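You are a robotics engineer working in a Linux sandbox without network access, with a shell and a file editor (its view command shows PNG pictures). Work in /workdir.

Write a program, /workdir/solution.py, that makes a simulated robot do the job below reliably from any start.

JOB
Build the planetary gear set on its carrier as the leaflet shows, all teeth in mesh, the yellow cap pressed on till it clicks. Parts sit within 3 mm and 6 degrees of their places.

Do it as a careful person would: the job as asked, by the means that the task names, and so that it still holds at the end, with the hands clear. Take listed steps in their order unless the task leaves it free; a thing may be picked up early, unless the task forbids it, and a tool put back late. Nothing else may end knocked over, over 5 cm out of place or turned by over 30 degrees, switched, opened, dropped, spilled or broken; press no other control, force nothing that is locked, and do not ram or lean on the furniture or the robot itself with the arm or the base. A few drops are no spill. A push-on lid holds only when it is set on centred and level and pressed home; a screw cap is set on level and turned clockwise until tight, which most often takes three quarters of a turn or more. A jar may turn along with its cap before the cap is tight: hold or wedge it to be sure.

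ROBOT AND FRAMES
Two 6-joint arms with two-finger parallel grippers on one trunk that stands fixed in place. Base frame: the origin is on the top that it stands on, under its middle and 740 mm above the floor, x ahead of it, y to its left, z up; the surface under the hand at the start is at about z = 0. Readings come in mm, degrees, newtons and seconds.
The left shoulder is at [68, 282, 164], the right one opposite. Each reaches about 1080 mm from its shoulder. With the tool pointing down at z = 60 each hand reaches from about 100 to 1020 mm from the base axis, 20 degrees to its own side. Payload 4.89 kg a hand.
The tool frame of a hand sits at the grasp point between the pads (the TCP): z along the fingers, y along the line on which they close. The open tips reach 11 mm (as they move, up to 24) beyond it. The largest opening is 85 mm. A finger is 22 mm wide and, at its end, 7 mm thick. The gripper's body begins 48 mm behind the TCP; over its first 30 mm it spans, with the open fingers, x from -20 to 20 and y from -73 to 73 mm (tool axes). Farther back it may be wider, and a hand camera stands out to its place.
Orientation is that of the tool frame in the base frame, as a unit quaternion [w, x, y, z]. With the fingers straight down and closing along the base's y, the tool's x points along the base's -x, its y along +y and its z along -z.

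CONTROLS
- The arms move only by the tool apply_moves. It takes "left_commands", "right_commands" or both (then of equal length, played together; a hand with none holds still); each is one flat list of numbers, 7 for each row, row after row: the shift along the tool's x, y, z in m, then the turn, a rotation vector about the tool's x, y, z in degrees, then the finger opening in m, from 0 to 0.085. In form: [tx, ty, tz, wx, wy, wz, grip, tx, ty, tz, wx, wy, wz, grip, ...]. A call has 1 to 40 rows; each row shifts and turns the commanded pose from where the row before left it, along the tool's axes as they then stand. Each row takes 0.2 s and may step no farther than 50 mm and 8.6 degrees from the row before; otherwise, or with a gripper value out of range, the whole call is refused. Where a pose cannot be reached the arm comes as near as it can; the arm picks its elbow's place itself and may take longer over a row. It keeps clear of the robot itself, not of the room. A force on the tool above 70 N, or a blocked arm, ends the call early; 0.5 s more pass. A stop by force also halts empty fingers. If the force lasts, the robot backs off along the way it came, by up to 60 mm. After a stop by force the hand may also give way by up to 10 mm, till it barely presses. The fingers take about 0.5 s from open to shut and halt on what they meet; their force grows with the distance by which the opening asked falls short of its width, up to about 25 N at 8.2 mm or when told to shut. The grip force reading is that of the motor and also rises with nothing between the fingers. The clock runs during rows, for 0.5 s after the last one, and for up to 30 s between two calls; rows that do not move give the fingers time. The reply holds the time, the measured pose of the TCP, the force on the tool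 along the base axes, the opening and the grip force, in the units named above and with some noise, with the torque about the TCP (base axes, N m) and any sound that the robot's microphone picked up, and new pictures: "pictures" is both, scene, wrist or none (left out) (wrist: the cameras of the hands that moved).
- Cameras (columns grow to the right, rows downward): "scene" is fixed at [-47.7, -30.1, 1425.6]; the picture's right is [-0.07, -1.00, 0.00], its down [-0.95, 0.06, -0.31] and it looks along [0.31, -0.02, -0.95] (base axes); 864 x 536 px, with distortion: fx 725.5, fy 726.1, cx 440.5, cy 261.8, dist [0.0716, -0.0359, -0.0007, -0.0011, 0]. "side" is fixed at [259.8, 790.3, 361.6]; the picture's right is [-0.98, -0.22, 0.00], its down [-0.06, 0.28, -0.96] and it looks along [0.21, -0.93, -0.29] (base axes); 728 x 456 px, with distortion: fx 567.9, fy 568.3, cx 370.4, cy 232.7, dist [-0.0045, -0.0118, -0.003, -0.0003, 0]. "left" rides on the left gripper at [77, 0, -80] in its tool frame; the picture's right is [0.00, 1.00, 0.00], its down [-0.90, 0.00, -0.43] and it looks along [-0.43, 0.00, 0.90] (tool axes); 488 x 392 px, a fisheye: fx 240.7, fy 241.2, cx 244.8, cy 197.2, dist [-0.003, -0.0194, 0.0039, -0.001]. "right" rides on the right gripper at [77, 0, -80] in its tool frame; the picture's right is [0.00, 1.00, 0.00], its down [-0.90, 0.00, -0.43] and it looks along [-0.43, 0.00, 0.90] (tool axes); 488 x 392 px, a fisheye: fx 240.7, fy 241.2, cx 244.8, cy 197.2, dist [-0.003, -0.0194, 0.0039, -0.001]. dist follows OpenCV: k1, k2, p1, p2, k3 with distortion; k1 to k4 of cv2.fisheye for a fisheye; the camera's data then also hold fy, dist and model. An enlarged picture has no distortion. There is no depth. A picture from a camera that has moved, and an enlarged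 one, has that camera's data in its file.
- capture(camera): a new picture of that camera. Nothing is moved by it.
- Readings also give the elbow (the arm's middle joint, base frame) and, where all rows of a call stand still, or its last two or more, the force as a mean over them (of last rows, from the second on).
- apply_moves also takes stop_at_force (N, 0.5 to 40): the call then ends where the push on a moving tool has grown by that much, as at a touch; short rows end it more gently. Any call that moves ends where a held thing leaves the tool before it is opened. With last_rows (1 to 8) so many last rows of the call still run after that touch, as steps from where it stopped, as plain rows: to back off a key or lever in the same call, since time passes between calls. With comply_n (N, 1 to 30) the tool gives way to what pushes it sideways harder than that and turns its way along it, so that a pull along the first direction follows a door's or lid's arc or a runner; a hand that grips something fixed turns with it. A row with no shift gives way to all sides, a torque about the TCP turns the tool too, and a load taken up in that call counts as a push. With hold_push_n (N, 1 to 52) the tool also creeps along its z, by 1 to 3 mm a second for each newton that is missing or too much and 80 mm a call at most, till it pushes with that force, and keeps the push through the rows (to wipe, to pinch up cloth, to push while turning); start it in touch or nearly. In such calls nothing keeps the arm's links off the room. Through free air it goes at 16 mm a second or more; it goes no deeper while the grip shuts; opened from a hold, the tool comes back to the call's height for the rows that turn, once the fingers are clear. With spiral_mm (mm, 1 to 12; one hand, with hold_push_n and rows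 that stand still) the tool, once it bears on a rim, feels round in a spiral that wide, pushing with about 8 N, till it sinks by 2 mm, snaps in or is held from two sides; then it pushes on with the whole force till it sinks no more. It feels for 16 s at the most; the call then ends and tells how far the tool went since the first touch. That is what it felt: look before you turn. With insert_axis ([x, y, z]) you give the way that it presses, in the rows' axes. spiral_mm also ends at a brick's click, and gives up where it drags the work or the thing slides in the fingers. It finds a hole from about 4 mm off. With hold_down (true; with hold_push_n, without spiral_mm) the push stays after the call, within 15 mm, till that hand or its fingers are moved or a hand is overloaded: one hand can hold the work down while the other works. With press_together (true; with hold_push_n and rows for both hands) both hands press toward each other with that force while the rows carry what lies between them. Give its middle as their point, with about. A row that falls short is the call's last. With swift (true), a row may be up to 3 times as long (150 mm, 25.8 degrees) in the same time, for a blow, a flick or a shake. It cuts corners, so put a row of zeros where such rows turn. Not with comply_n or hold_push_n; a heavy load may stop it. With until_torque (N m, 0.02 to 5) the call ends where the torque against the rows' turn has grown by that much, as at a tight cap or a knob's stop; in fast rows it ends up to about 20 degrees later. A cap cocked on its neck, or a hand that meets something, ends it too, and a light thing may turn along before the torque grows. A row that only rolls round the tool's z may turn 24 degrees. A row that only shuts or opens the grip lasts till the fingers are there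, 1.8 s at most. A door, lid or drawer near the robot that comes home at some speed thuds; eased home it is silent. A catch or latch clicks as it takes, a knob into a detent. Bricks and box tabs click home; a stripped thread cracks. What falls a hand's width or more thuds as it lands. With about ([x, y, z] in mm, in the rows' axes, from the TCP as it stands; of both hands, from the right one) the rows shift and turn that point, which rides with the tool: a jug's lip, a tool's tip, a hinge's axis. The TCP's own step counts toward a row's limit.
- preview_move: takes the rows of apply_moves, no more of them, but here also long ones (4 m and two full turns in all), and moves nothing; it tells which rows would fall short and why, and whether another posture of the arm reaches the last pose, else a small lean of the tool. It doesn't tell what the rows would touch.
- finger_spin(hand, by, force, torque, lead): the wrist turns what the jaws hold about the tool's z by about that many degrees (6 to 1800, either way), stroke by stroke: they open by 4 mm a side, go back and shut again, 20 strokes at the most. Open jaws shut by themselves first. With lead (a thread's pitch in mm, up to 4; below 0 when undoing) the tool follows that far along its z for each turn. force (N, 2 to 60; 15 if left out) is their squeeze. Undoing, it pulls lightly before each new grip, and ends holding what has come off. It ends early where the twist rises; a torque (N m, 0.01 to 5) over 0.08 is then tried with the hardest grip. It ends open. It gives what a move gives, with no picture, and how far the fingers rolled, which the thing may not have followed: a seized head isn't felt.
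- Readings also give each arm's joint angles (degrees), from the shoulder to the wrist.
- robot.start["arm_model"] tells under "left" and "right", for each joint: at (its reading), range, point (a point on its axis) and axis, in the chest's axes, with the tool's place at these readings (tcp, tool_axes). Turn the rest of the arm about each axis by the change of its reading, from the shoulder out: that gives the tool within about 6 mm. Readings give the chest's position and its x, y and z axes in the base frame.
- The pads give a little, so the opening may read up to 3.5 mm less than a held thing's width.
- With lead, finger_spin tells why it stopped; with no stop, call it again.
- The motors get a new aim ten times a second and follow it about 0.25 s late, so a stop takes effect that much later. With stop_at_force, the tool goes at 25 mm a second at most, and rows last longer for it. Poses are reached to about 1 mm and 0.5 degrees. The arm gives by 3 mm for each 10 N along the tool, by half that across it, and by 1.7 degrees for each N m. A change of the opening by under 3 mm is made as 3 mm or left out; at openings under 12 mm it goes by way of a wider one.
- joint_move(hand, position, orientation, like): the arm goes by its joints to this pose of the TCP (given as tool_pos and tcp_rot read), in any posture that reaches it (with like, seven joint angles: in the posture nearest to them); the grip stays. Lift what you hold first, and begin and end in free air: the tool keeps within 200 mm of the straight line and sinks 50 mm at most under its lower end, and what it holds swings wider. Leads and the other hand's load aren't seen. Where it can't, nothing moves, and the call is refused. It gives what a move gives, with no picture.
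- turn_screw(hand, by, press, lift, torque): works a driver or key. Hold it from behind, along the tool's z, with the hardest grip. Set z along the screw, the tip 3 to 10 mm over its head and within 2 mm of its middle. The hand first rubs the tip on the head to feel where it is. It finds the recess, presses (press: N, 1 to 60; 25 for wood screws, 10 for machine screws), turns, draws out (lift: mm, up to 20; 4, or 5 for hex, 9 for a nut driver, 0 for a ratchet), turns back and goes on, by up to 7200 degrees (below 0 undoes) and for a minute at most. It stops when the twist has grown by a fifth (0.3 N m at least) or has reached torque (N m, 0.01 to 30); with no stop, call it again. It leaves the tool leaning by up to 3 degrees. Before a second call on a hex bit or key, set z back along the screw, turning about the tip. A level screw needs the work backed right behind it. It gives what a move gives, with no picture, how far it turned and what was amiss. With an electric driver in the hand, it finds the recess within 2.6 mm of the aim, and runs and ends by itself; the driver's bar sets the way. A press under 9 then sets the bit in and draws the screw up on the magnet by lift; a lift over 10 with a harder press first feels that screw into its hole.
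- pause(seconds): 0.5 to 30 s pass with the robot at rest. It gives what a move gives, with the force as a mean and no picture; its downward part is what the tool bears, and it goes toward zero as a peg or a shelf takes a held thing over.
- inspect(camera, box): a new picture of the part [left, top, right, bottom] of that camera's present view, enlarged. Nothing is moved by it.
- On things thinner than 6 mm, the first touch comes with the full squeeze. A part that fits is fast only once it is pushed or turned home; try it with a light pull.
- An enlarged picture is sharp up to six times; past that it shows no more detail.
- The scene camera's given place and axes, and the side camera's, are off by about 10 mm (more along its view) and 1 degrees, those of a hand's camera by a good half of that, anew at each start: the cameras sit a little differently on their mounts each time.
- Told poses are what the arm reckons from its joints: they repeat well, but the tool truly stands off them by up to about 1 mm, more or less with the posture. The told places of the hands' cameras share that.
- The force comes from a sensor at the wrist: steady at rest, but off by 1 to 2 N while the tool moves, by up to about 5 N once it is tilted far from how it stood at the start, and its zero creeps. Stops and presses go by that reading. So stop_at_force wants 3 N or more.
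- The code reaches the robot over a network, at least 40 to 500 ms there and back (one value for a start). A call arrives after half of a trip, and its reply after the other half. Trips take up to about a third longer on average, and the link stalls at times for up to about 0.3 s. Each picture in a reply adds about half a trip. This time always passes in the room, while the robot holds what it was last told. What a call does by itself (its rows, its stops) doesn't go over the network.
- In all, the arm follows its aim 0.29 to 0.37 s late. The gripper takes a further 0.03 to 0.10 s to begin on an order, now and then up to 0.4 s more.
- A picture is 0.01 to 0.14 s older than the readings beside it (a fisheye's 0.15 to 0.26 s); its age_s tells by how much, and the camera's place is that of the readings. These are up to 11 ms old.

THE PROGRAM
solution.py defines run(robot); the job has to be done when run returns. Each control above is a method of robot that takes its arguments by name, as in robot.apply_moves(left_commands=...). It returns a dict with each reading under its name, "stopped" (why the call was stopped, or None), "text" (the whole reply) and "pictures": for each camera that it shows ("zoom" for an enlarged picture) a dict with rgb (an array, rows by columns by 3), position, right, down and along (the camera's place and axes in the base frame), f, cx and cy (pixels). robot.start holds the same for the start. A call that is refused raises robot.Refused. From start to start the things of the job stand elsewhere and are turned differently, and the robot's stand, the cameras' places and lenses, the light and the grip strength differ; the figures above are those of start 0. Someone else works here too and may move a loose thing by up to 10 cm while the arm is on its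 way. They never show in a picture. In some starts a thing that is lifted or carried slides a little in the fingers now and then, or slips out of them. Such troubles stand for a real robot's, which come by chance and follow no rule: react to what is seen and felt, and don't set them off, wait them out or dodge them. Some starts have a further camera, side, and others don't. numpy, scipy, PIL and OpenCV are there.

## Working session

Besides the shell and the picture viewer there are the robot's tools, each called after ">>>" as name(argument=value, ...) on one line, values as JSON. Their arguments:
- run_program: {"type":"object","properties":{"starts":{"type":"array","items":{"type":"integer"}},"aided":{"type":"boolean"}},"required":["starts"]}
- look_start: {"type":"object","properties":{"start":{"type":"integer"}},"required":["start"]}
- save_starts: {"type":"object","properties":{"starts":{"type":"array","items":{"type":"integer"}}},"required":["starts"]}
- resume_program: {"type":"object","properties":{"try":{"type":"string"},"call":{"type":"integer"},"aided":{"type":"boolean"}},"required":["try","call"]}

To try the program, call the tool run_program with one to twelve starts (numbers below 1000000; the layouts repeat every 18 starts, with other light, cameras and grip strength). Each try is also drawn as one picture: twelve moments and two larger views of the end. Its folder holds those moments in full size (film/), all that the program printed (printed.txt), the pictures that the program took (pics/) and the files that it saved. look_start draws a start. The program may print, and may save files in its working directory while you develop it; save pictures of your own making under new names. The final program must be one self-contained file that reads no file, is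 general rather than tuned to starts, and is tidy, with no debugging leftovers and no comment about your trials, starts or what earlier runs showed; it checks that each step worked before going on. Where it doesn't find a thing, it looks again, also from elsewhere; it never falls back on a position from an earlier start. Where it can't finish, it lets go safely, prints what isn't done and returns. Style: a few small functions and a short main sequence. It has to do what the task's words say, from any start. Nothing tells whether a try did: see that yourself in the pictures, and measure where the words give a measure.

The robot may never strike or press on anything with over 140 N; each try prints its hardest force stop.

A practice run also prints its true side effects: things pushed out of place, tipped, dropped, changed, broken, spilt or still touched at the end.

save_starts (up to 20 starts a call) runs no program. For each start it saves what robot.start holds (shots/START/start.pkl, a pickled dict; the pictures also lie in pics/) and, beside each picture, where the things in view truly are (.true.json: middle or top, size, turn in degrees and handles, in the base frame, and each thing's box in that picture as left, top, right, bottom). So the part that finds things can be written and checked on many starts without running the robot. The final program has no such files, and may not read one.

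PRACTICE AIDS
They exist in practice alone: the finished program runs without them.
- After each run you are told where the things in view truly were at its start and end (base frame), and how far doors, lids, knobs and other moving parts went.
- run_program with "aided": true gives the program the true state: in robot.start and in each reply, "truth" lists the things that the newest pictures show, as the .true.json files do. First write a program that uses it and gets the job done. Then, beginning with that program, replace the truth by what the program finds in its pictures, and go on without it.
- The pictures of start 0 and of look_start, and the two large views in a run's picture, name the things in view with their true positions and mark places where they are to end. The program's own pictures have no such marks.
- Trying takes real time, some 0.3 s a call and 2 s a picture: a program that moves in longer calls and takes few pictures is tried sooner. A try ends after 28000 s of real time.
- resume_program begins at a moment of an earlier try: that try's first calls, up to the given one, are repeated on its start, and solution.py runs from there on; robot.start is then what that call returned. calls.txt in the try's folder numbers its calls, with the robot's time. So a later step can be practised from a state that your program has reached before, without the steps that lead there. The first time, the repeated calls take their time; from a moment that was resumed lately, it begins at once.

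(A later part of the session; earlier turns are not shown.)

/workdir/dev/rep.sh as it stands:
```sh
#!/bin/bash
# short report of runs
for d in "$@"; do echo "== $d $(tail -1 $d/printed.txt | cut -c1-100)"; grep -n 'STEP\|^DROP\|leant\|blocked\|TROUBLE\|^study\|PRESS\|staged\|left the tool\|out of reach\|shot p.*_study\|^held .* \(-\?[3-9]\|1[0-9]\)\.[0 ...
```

```bash
cd /workdir; ls; wc -l src/*; cat src/g_task.py
```

```text
__pycache__
dev
final.sh
mk.sh
mont.py
pics
runs
shots
solution.py
src
start0
tr.py
v
   66 src/a_geometry.py
  175 src/b_shapes.py
  336 src/c_vision.py
  194 src/d_arm.py
   83 src/e_plan.py
  315 src/f_cell.py
  395 src/g_task.py
 1564 total
# ---------------------------------------------------------------- handling one part

class Load:
    """A part in a hand: the width at which the fingers have it, and its pose in the tool's frame."""

    def __init__(self, arm, part, hold):
        self.arm, self.part, self.width, self.hold = arm, part, arm.opening, hold
        self.hanging, self.firm = tilt_of(part.pose) < 20, True

    @property
    def pose(self):
        return self.arm.pose @ self.hold

    @property
    def held(self):
        return self.arm.opening > self.width - 4

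    def check(self):
        if not self.held:
            raise Trouble(f'the {self.part.shape.name} slipped out of the fingers')

    def move(self, *poses, **options):
        """Takes the part through these poses; tells whether it got there without being stopped."""
        arrived = self.arm.move(*[pose @ inv(self.hold) for pose in poses], **options)
        self.check()
        return arrived

    def travel(self, cell, tool):
        """Takes the hand to a pose, clear of everything; the heavy ring is carried slowly."""
        skin, step = carry(self.hold, self.part.shape.skin), 14 if self.part.shape is RING else 40
        arrived = cell.withdraw(self.arm) and self.arm.travel(tool, cell.obstacles(self.part), skin, step)
        self.check()
        if not arrived:
            raise Trouble(f'the hand with the {self.part.shape.name} was held up on its way')

    def measure(self):
        """Looks at the part in the fingers, and takes note if it has slid or turned there."""
        shape, tool = self.part.shape, self.arm.pose
        view = self.arm.look(carry(self.pose, shape.middle), max(45, shape.size + 15))
        local = [View(view.rgb, inv(tool) @ view.pose, view.f, view.centre, [Gripper(np.eye(4), self.arm.opening)])]
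        freedom = (0.4, 0.3, 2, 8 if shape is RING else 1, 3, 3)
        score, hold = fit(local, shape, self.hold, freedom, NARROW)
        if score < SURE or shape is RING:
            score, hold = best([(score + 0.06, hold), *self.slips(local, freedom)])
        moved, turned = carry(hold, shape.middle) - carry(self.hold, shape.middle), spin_of(hold @ inv(self.hold))
        log('held %.2f' % score, 'moved', moved, 'turned', turned); shot('held', view, [(shape, tool @ hold)])  #dev
        self.firm &= score > 0.17 and (score < 0.25 or norm(turned) < 15)
        if score > 0.25 and (shape is RING or norm(turned) > 4):
            self.hold = hold
        elif score > 0.25 and norm(moved) > 1:
            self.hold = shift(*moved) @ self.hold

    def slips(self, views, freedom):
        """(score, hold) of the ways in which the part may have slid down, or swung about the pads."""
        shape, down = self.part.shape, -self.arm.pose[2, :3] * (1, 0, 1)
        pad = shift(*carry(self.hold, Y * shape.wall + Z * carry(inv(self.hold), Z * (tip_length(self.width) - 6))))
        if shape is RING:
            swings, cost = [turn(X, angle) for angle in range(-12, 13, 4)], 0.002
        else:
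            swings, cost = [turn(Y, angle) for angle in range(-56, 57, 7)], 0.008 if self.hanging else 0.001
        for drop, swing in product(range(-3, 16, 3), swings):
            score, hold = fit(views, shape, shift(*drop * down) @ pad @ swing @ inv(pad) @ self.hold, freedom, WIDE)
            yield score - cost * min(20, norm(spin_of(hold @ inv(self.hold)))), hold

    def let_go(self):
        self.part.pose = self.pose
        self.arm.set_grip(self.width + 2 * GAP)
        self.arm.move(self.arm.aim @ shift(z=-15), step=8, still=0)
        self.arm.move(self.arm.aim @ shift(z=-50), still=2)

    def put_down(self):
        """Lowers the part, if it is still in the fingers, till it touches something, and lets go of it."""
        if self.held:
            height = carry(self.pose, self.part.shape.skin)[:, 2].min()
            self.arm.move(shift(z=-4 - height) @ self.arm.aim, step=3, stop_at_force=4)
        self.let_go()


def spun(pose, period):
    """The pose at all those turns about its axis that come to the same."""
    return np.array([pose @ turn(Z, angle) for angle in np.arange(0, 360, period or 15)])


def seat_of(cell, index):
    """The poses that the part of a step may take on the carrier; a gear's are those in which it meshes."""
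    shape, place, _ = STEPS[index]
    seat, phases = cell.carrier.pose @ place, []
    if shape is RING:  # It is let go just over its seat, since the inner finger would meet the carrier.
        seat = shift(z=4.5) @ seat
    for other in cell.fitted.values():
        if shape is PLANET and other.shape is RING:
            way = bearing_of(seat[:2, 3] - cell.carrier.pose[:2, 3])
            phases.append(way + 3 * (bearing_of(other.pose[:3, 0]) + RING.period / 2 - way))
        elif shape is SUN and other.shape is PLANET:
            way = bearing_of(other.pose[:2, 3] - seat[:2, 3])
            phases.append(2 * way - bearing_of(other.pose[:3, 0]) - PLANET.period / 2)
    if phases:
        log('phases', wrap(np.array(phases), 22.5))  #dev
        seat = shift(*seat[:3, 3]) @ turn(Z, np.degrees(np.angle(np.exp(16j * np.radians(phases)).mean())) / 16)
    return spun(seat, shape.period)


def first_grasp(cell, arms, part, targets):
    """The best grasp that its arm can reach, or None."""
    refused = []
    for arm, width, tool, pose in grasps(arms, part, targets, cell.obstacles(part)):
        if len(refused) > 25:
            break
        if not any(other is arm and norm(spin_of(inv(tool) @ turned)) < 5 for other, turned in refused):
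            if cell.can_work(arm, tool):
                part.pose = pose
                return arm, width, tool
            refused.append((arm, tool))


def is_unwieldy(part):
    """Whether this is the sun gear on its side: set upright in the air, it would swing round in the fingers."""
    return part.shape is SUN and tilt_of(part.pose) > 60


def tipped(part, share):
    """The pose of a part that is tipped up on the bench, from as it lies (0) to upright (1)."""
    pose = nudge(part.pose, np.r_[0, 0, 0, share * spin_of(upright(part.pose) @ inv(part.pose))])
    return shift(z=-carry(pose, part.shape.skin)[:, 2].min()) @ pose


def parkings(cell, part):
    """Sets of poses on the bare bench for a part: upright, on its side and handy to be set upright, or as it is."""
    def resting(posture, step):
        rest = shift(*-carry(posture, shape.middle)[:2], -carry(posture, shape.skin)[:, 2].min()) @ posture
        return np.array([shift(*spot) @ turn(Z, yaw) @ rest for yaw in range(0, 360, step)])

    def erect(thing):
        return tipped(thing, 1)[None] if is_unwieldy(thing) else resting(np.eye(4), 15)

    spot, shape = cell.free_spot(part.middle), part.shape
    in_the_open = part.skin[:, 2].min() < 3 and all(norm(part.middle[:2] - arm.base) > 280 for arm in cell.arms)
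    if in_the_open or not is_unwieldy(part):
        yield erect(part)
    lying = [Thing(shape, pose) for pose in resting(turn(Y, shape.side), 30)] if shape.side else []
    if handy := [thing for thing in lying if next(grasps(cell.arms, thing, erect(thing), cell.obstacles(part)), None)]:
        yield np.vstack([spun(thing.pose, 10) for thing in handy])
    yield resting(part.pose, 15)


def plan(cell, part, index):
    """How to take a part, and the poses on the bench to put it to first if it can't go straight to its seat."""
    for targets in chain([] if is_unwieldy(part) else [None], parkings(cell, part)):
        if grasp := first_grasp(cell, cell.arms, part, seat_of(cell, index) if targets is None else targets):
            return grasp, targets
    cell.decoys.append(part.middle)
    raise Trouble(f'found no way to take the {part.shape.name}')


def approach(cell, part, index):
    """Brings a hand before a part and measures that on the way; gives the grasp, and any poses to park it in."""
    shape, radius = part.shape, max(48, part.shape.size + 20)
    (arm, _, tool), targets = plan(cell, part, index)
    log('PLAN', shape.name, desc(part.pose), '|', arm.side, desc(tool @ DOWN), 'staged' * (targets is not None))  #dev
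    views, arm.grip, cell.carrier.pose = [], 85.0, arm.carrier
    for far in (True, False):
        poses = [arm.viewpoint(pose, part.middle, 165 + 1.2 * shape.size, 15)
                 for pose in (tool, arm.facing(part.middle, 0))]
        poses.insert(1, tool @ shift(z=-130))
        cell.go(arm, next((pose for pose in poses if far and cell.has_room(arm, pose)), tool @ shift(z=-65)))
        views.insert(0, cell.look(arm, part.middle, radius, part))
        score, pose = refind(views, shape, part.pose, 15, FREE if len(views) > 1 or shape is RING else FLAT)
        log('seen %.2f' % score, desc(pose)); shot(shape.name, views[0], [(shape, pose)])  #dev
        if score < part.least:
            cell.decoys.append(part.middle)
            raise Trouble(f'the {shape.name} is not where it was')
        part.pose = upright(pose) if tilt_of(pose) < 1.5 else pose
        part.pose = shift(z=max(0, -0.5 - part.skin[:, 2].min())) @ part.pose
        grasp = first_grasp(cell, [arm], part, seat_of(cell, index) if targets is None else targets)
        if not grasp:
            raise Trouble(f'the {arm.side} hand cannot take the {shape.name} after all')
        tool = grasp[2]
    return grasp, targets


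def take(cell, part, arm, width, tool):
    """Closes the fingers on a part."""
    arm.grip = min(85.0, width + 2 * GAP)
    if norm(spin_of(inv(tool) @ arm.aim)) > 4:
        cell.go(arm, tool @ shift(z=-65))
    clear = carry(inv(tool), part.skin)[:, 2].min() - tip_length(width) - 12
    arm.move(tool @ shift(z=max(clear, -60)), still=3)
    arm.settle()
    if not arm.move(tool, step=5, stop_at_force=6) and carry(inv(tool), arm.pose[:3, 3])[2] < -2:
        tips = grid((-9, -1, 0), 18 * X, 2 * Y, 4) * (1, arm.grip / 2 + 4, 0) + tip_length(width) * Z
        cell.bumps.append(carry(arm.pose, tips))
    else:
        hold = inv(arm.pose) @ part.pose
        arm.set_grip(0)
        if -4 < arm.opening - width < 3:
            aside = carry(hold, part.shape.middle)[1] + part.shape.wall
            return Load(arm, part, shift(y=-aside) @ hold)
        arm.set_grip(width + 2 * GAP)
    arm.move(arm.aim @ shift(z=-65), step=15)
    cell.decoys.append(part.middle)
    raise Trouble(f'the fingers did not get hold of the {part.shape.name}')


def bring(cell, load, targets, above):
    """Carries a part to this high over its best target and measures it in the fingers; gives the target, or None."""
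    arm, part = load.arm, load.part
    for _ in range(3):
        options = releases(arm, load.hold, load.width, targets, cell.obstacles(part))
        tool = next((tool for _, tool in islice(options, 12) if cell.can_work(arm, tool)), None)
        if tool is None:
            return None
        target, before = tool @ load.hold, load.hold
        load.travel(cell, shift(z=above) @ tool)
        load.measure()
        if norm(spin_of(inv(before) @ load.hold)) < 8:
            break
    return target


def work_in(load, seat):
    """Lowers a part into its seat by feel, easing it to and fro where it catches; gives how high it still is."""
    def height():
        return load.pose[2, 3] - seat[2, 3]

    for radius, twist in ((0, 0), (0.7, 5), (1.4, 9), (2.2, 12)):
        if radius:
            centre = shift(z=height()) @ seat
            angles = np.linspace(0, 4 * np.pi, 25)[1:]
            loops = [shift(radius * np.cos(a), radius * np.sin(a)) @ centre @ turn(Z, twist * np.sin(1.5 * a))
                     for a in angles]
            load.move(*loops, centre, still=0, hold_push_n=5, insert_axis=list(-load.arm.pose[2, :3]))
            load.arm.aim = load.arm.pose
        if height() > 1.5:
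            load.move(shift(z=-2) @ seat, step=3, stop_at_force=7)
        if height() > 1.5:
            load.measure()
        log('  height %.1f' % height(), (inv(seat) @ load.pose)[:2, 3])  #dev
        if height() < 1.5 or not load.firm:
            break
    return height()


def insert(cell, load, index):
    """Takes a held part to its seat on the carrier and lowers it there; tells whether it went in."""
    entry = STEPS[index][2]
    for _ in range(3):
        seat = bring(cell, load, seat_of(cell, index), entry + 20)
        if seat is None or not load.firm:
            break
        tops = [carry(t.pose, Z * t.shape.height) - seat[:3, 3] for t in cell.fitted.values() if t.shape in (PIN, SUN)]
        aside = next((np.clip(top[:2], -2, 2) for top in tops if norm(top[:2]) < 5), (0, 0))
        load.move(*[shift(*aside, z) @ seat for z in (entry + 6, entry - 5)], step=5, still=0, stop_at_force=7)
        if work_in(load, seat) < entry - 4 and load.firm:
            return True
        load.move(shift(z=seat[2, 3] + entry + 20 - load.pose[2, 3]) @ load.pose, step=8)
        if not load.firm:
            break
    return False


def park(cell, load, planned=None):
    """Puts a held part down on the bench: in a planned pose, or in another one, or else just as it is held."""
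    part = load.part
    choices = chain([planned] * (planned is not None), parkings(cell, part))
    target = next((target for targets in choices if (target := bring(cell, load, targets, 25)) is not None), None)
    if target is None:
        load.travel(cell, shift(*cell.free_spot(load.pose[:3, 3]) + 80 * Z - load.pose[:3, 3]) @ load.arm.aim)
    load.put_down()
    part.pose, part.least = part.pose if target is None else target, SURE


def inspect_seat(cell, arm, index):
    """Looks from two sides for a step's part on the axis of its seat; gives its pose or None, and a picture."""
    shape, place, entry = STEPS[index]
    seat, middle = Thing(shape, cell.carrier.pose @ place), carry(cell.carrier.pose, 50 * Z)
    screens, views, arm.grip = cell.built, [], 85.0
    heading = np.clip(arm.heading(arm.aim), -60, 60)
    for centre, radius, swing in ((seat.middle, max(50, shape.size + 15), 0), (middle, 78, -np.copysign(75, heading))):
        cell.go(arm, arm.viewpoint(arm.facing(centre, heading + swing), np.r_[centre[:2], 60], 190, 70))
        views.append(arm.look(centre, radius, screens))
    score, pose = refind(views, shape, seat.pose, 4, FREE)
    if score < SURE:
        score, pose = best(refind(views, shape, shift(z=z) @ seat.pose, 5, FREE) for z in np.arange(0, entry + 4, 3))
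    log('SEAT', shape.name, '%.2f' % score, desc(inv(seat.pose) @ pose)); [shot('seat', v, [(shape, pose)]) for v in views]  #dev
    for thing in cell.fitted.values():
        if thing.shape in (PIN, RING, PLANET) and shape in (PIN, BUSH, RING, PLANET):
            views[1].screens = [t for t in screens if t is not thing] + [Thing(shape, pose)]
            seen, now = refind(views[1:], thing.shape, thing.pose, 3, (2, 2, 0.2, 0.3, 0.3, 10))
            log('     also', thing.shape.name, '%.2f' % seen, desc(inv(arm.carrier) @ now))  #dev
            thing.pose = now if seen > 0.4 else thing.pose
    return pose if score > 0.4 else None, views[1]


def offset(cell, index, pose):
    """How far a part is from its seat: aside, above, and tilted."""
    error = inv(cell.carrier.pose @ STEPS[index][1]) @ pose
    return norm(error[:2, 3]), error[2, 3], tilt_of(error)


def check_in(cell, part):
    """Counts a part as fitted if it is in a seat for its kind."""
    for index, (shape, _, _) in enumerate(STEPS):
        aside, above, tilt = offset(cell, index, part.pose)
        seated = aside < 3.5 and above < (9 if shape is CAP else 2.5) and tilt < 5
        if seated and shape is part.shape and index not in cell.fitted:
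            cell.loose.remove(part)
            cell.fitted[index] = part


def attempt(cell, part, index):
    """One try at a step: takes a part and puts it into its seat, or onto the bench to be taken anew."""
    (arm, width, tool), targets = approach(cell, part, index)
    aside, above, tilt = offset(cell, index, part.pose)
    load = take(cell, part, arm, width, tool)
    maybe_drop(load)  #dev
    try:
        if aside < 3 and tilt < 6 and above < STEPS[index][2] - 4:
            work_in(load, shift(z=-above) @ upright(load.pose))
            load.let_go()
        else:
            if is_unwieldy(part) and tilt_of(targets[0]) < 1:
                load.move(*[tipped(part, share) for share in np.linspace(0, 1, 25)[1:]])
            load.move(shift(z=20) @ load.pose, step=8, still=0)
            if targets is not None:
                return park(cell, load, targets)
            load.let_go() if insert(cell, load, index) else park(cell, load)
    except Trouble as trouble:
        log('TROUBLE', trouble, load.pose[:3, 3])  #dev
        print(f'Setback: {trouble}.')
        load.put_down()
    pose, view = inspect_seat(cell, arm, index) if offset(cell, index, part.pose)[0] < 25 else (None, None)
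    if pose is None:
        raise Trouble(f'the {part.shape.name} is not in its place')
    part.pose, part.least = pose, LIKELY
    check_in(cell, part)
    if index in cell.fitted:
        cell.records[CARRIER] = view


def install(cell, index):
    """Tries till the part of a step is seen to sit in its place; after a setback, it looks for the part anew."""
    shape, cell.bumps = STEPS[index][0], []
    for arm in cell.arms:
        arm.dead_ends = []
    for _ in range(14):
        if index in cell.fitted:
            return
        parts = [thing for thing in cell.loose if thing.shape is shape]
        part = min(parts, key=lambda part: offset(cell, index, part.pose)[0] / cell.trust(part.middle) ** 4)
        try:
            attempt(cell, part, index)
        except Trouble as trouble:
            log('TROUBLE', trouble, part.middle)  #dev
            print(f'Looking again: {trouble}.')
            cell.loose.remove(part)
            recover(cell, part)
            cell.loose.append(part)
            check_in(cell, part)
    if index not in cell.fitted:
        raise Trouble(f'could not fit the {shape.name}')


def press_cap(cell):
    """Presses on the cap with the shut fingers, till it has clicked and is down."""
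    top = carry(cell.fitted[len(STEPS) - 1].pose, CAP.height * Z)
    arm = min(cell.arms, key=lambda arm: norm(arm.pose[:3, 3] - top))
    home = arm.facing(np.r_[top[:2], (arm.carrier @ STEPS[-1][1])[2, 3] + CAP.height + tip_length(0)], 0)
    arm.grip = 0.0
    cell.go(arm, shift(z=25) @ home)
    for force in (25, 40):
        arm.move(shift(z=-15) @ home, step=3, stop_at_force=force)
        above, clicked = arm.pose[2, 3] - home[2, 3], any(hand.clicked for hand in cell.arms)
        log('PRESS', force, '%.1f' % above, clicked)  #dev
        arm.move(shift(z=25) @ home)
        if clicked and abs(above) < 2.5:
            return
    raise Trouble('the cap is not down' if abs(above) > 2.5 else 'the cap is down, but no click was heard')


def run(robot):
    robot = resumed(robot)  #dev
    cell = Cell(robot)
    try:
        survey(cell)
        for index in range(len(STEPS)):
            dump(cell, index)  #dev
            install(cell, index)
        dump(cell, len(STEPS))  #dev
        press_cap(cell)
        print('The gear set is built.')
    except Trouble as trouble:
        left = [f'fit a {shape.name}' for index, (shape, _, _) in enumerate(STEPS) if index not in cell.fitted]
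        print(f'Not done: {trouble}. Still to do: {", ".join([*left, "press the cap on"])}.')
    if not cell.withdraw():
        print('A hand could not be taken clear.')
```

```bash
cd /workdir; N=60 dev/rep.sh runs/032_start309; ls runs/032_start309 runs/032_start309/film
```

```text
== runs/032_start309 The gear set is built.
 s12 474: r t793 [ 401.4 -197.1 127.7] open 0.0 33.1 SLIP row 7
 s12 475:T the planet gear slipped out of the fingers [ 401.3 -197.4 88.3]
 s12 513:study planet gear [ 406.9 -265.2 11. ] 0.8 [ 406.9 -265. -1. ] tilt 0.1 yaw 55.3 p095 
 s17 684:PRESS 25 2.5 True
 s17 687:PRESS 40 2.4 True
runs/032_start309:
calls.txt
film
film.png
log.txt
p001_sweep.jpg
p001_sweep.pkl
p002_sweep.jpg
p002_sweep.pkl
p003_sweep.jpg
p003_sweep.pkl
p004_sweep.jpg
p004_sweep.pkl
p005_sweep.jpg
p005_sweep.pkl
p006_sweep.jpg
p006_sweep.pkl
p007_sweep.jpg
p007_sweep.pkl
p008_sweep.jpg
p008_sweep.pkl
p009_pin.jpg
p009_pin.pkl
p010_pin.jpg
p010_pin.pkl
p011_held.jpg
p011_held.pkl
p012_seat.jpg
p012_seat.pkl
p013_seat.jpg
p013_seat.pkl
p014_pin.jpg
p014_pin.pkl
p015_pin.jpg
p015_pin.pkl
p016_held.jpg
p016_held.pkl
p017_seat.jpg
p017_seat.pkl
p018_seat.jpg
p018_seat.pkl
p019_pin.jpg
p019_pin.pkl
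p020_pin.jpg
p020_pin.pkl
p021_held.jpg
p021_held.pkl
p022_seat.jpg
p022_seat.pkl
p023_seat.jpg
p023_seat.pkl
p024_pin.jpg
p024_pin.pkl
p025_pin.jpg
p025_pin.pkl
p026_held.jpg
p026_held.pkl
p027_seat.jpg
p027_seat.pkl
p028_seat.jpg
p028_seat.pkl
p029_bush.jpg
p029_bush.pkl
p030_bush.jpg
p030_bush.pkl
p031_held.jpg
p031_held.pkl
p032_held.jpg
p032_held.pkl
p033_held.jpg
p033_held.pkl
p034_held.jpg
p034_held.pkl
p035_held.jpg
p035_held.pkl
p036_seat.jpg
p036_seat.pkl
p037_seat.jpg
p037_seat.pkl
p038_bush.jpg
p038_bush.pkl
p039_bush.jpg
p039_bush.pkl
p040_held.jpg
p040_held.pkl
p041_seat.jpg
p041_seat.pkl
p042_seat.jpg
p042_seat.pkl
p043_bush.jpg
p043_bush.pkl
p044_bush.jpg
p044_bush.pkl
p045_held.jpg
p045_held.pkl
p046_seat.jpg
p046_seat.pkl
p047_seat.jpg
p047_seat.pkl
p048_bush.jpg
p048_bush.pkl
p049_bush.jpg
p049_bush.pkl
p050_held.jpg
p050_held.pkl
p051_seat.jpg
p051_seat.pkl
p052_seat.jpg
p052_seat.pkl
p053_ring_gear.jpg
p053_ring_gear.pkl
p054_ring_gear.jpg
p054_ring_gear.pkl
p055_held.jpg
p055_held.pkl
p056_seat.jpg
p056_seat.pkl
p057_seat.jpg
p057_seat.pkl
p058_planet_gear.jpg
p058_planet_gear.pkl
p059_planet_gear.jpg
p059_planet_gear.pkl
p060_held.jpg
p060_held.pkl
p061_held.jpg
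p061_held.pkl
p062_seat.jpg
p062_seat.pkl
p063_seat.jpg
p063_seat.pkl
p064_planet_gear.jpg
p064_planet_gear.pkl
p065_planet_gear.jpg
p065_planet_gear.pkl
p066_held.jpg
p066_held.pkl
p067_seat.jpg
p067_seat.pkl
p068_seat.jpg
p068_seat.pkl
p069_planet_gear.jpg
p069_planet_gear.pkl
p070_planet_gear.jpg
p070_planet_gear.pkl
p071_held.jpg
p071_held.pkl
p072_held.jpg
p072_held.pkl
p073_seat.jpg
p073_seat.pkl
p074_seat.jpg
p074_seat.pkl
p075_planet_gear.jpg
p075_planet_gear.pkl
p076_planet_gear.jpg
p076_planet_gear.pkl
p077_review.jpg
p077_review.pkl
p078_before.jpg
p078_before.pkl
p079_review.jpg
p079_review.pkl
p080_before.jpg
p080_before.pkl
p081_review.jpg
p081_review.pkl
p082_before.jpg
p082_before.pkl
p083_review.jpg
p083_review.pkl
p084_before.jpg
p084_before.pkl
p085_review.jpg
p085_review.pkl
p086_before.jpg
p086_before.pkl
p087_review.jpg
p087_review.pkl
p088_before.jpg
p088_before.pkl
p089_review.jpg
p089_review.pkl
p090_before.jpg
p090_before.pkl
p091_review.jpg
p091_review.pkl
p092_before.jpg
p092_before.pkl
p093_review.jpg
p093_review.pkl
p094_before.jpg
p094_before.pkl
p095_study.jpg
p095_study.pkl
p096_study.jpg
p096_study.pkl
p097_planet_gear.jpg
p097_planet_gear.pkl
p098_planet_gear.jpg
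p098_planet_gear.pkl
p099_held.jpg
p099_held.pkl
p100_seat.jpg
p100_seat.pkl
p101_seat.jpg
p101_seat.pkl
p102_sun_gear.jpg
p102_sun_gear.pkl
p103_sun_gear.jpg
p103_sun_gear.pkl
p104_held.jpg
p104_held.pkl
p105_held.jpg
p105_held.pkl
p106_seat.jpg
p106_seat.pkl
p107_seat.jpg
p107_seat.pkl
p108_carrier_plate.jpg
p108_carrier_plate.pkl
p109_carrier_plate.jpg
p109_carrier_plate.pkl
p110_held.jpg
p110_held.pkl
p111_held.jpg
p111_held.pkl
p112_seat.jpg
p112_seat.pkl
p113_seat.jpg
p113_seat.pkl
p114_bearing.jpg
p114_bearing.pkl
p115_bearing.jpg
p115_bearing.pkl
p116_held.jpg
p116_held.pkl
p117_seat.jpg
p117_seat.pkl
p118_seat.jpg
p118_seat.pkl
p119_cap.jpg
p119_cap.pkl
p120_cap.jpg
p120_cap.pkl
p121_held.jpg
p121_held.pkl
p122_held.jpg
p122_held.pkl
p123_seat.jpg
p123_seat.pkl
p124_seat.jpg
p124_seat.pkl
pics
printed.txt
solution.py
state_00.txt
state_01.txt
state_02.txt
state_03.txt
state_04.txt
state_05.txt
state_06.txt
state_07.txt
state_08.txt
state_09.txt
state_10.txt
state_11.txt
state_12.txt
state_13.txt
state_14.txt
state_15.txt
state_16.txt
state_17.txt

runs/032_start309/film:
00_0s.png
01_25s.png
02_81s.png
03_152s.png
04_224s.png
05_282s.png
06_350s.png
07_444s.png
08_552s.png
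09_763s.png
10_955s.png
11_1138s.png
```

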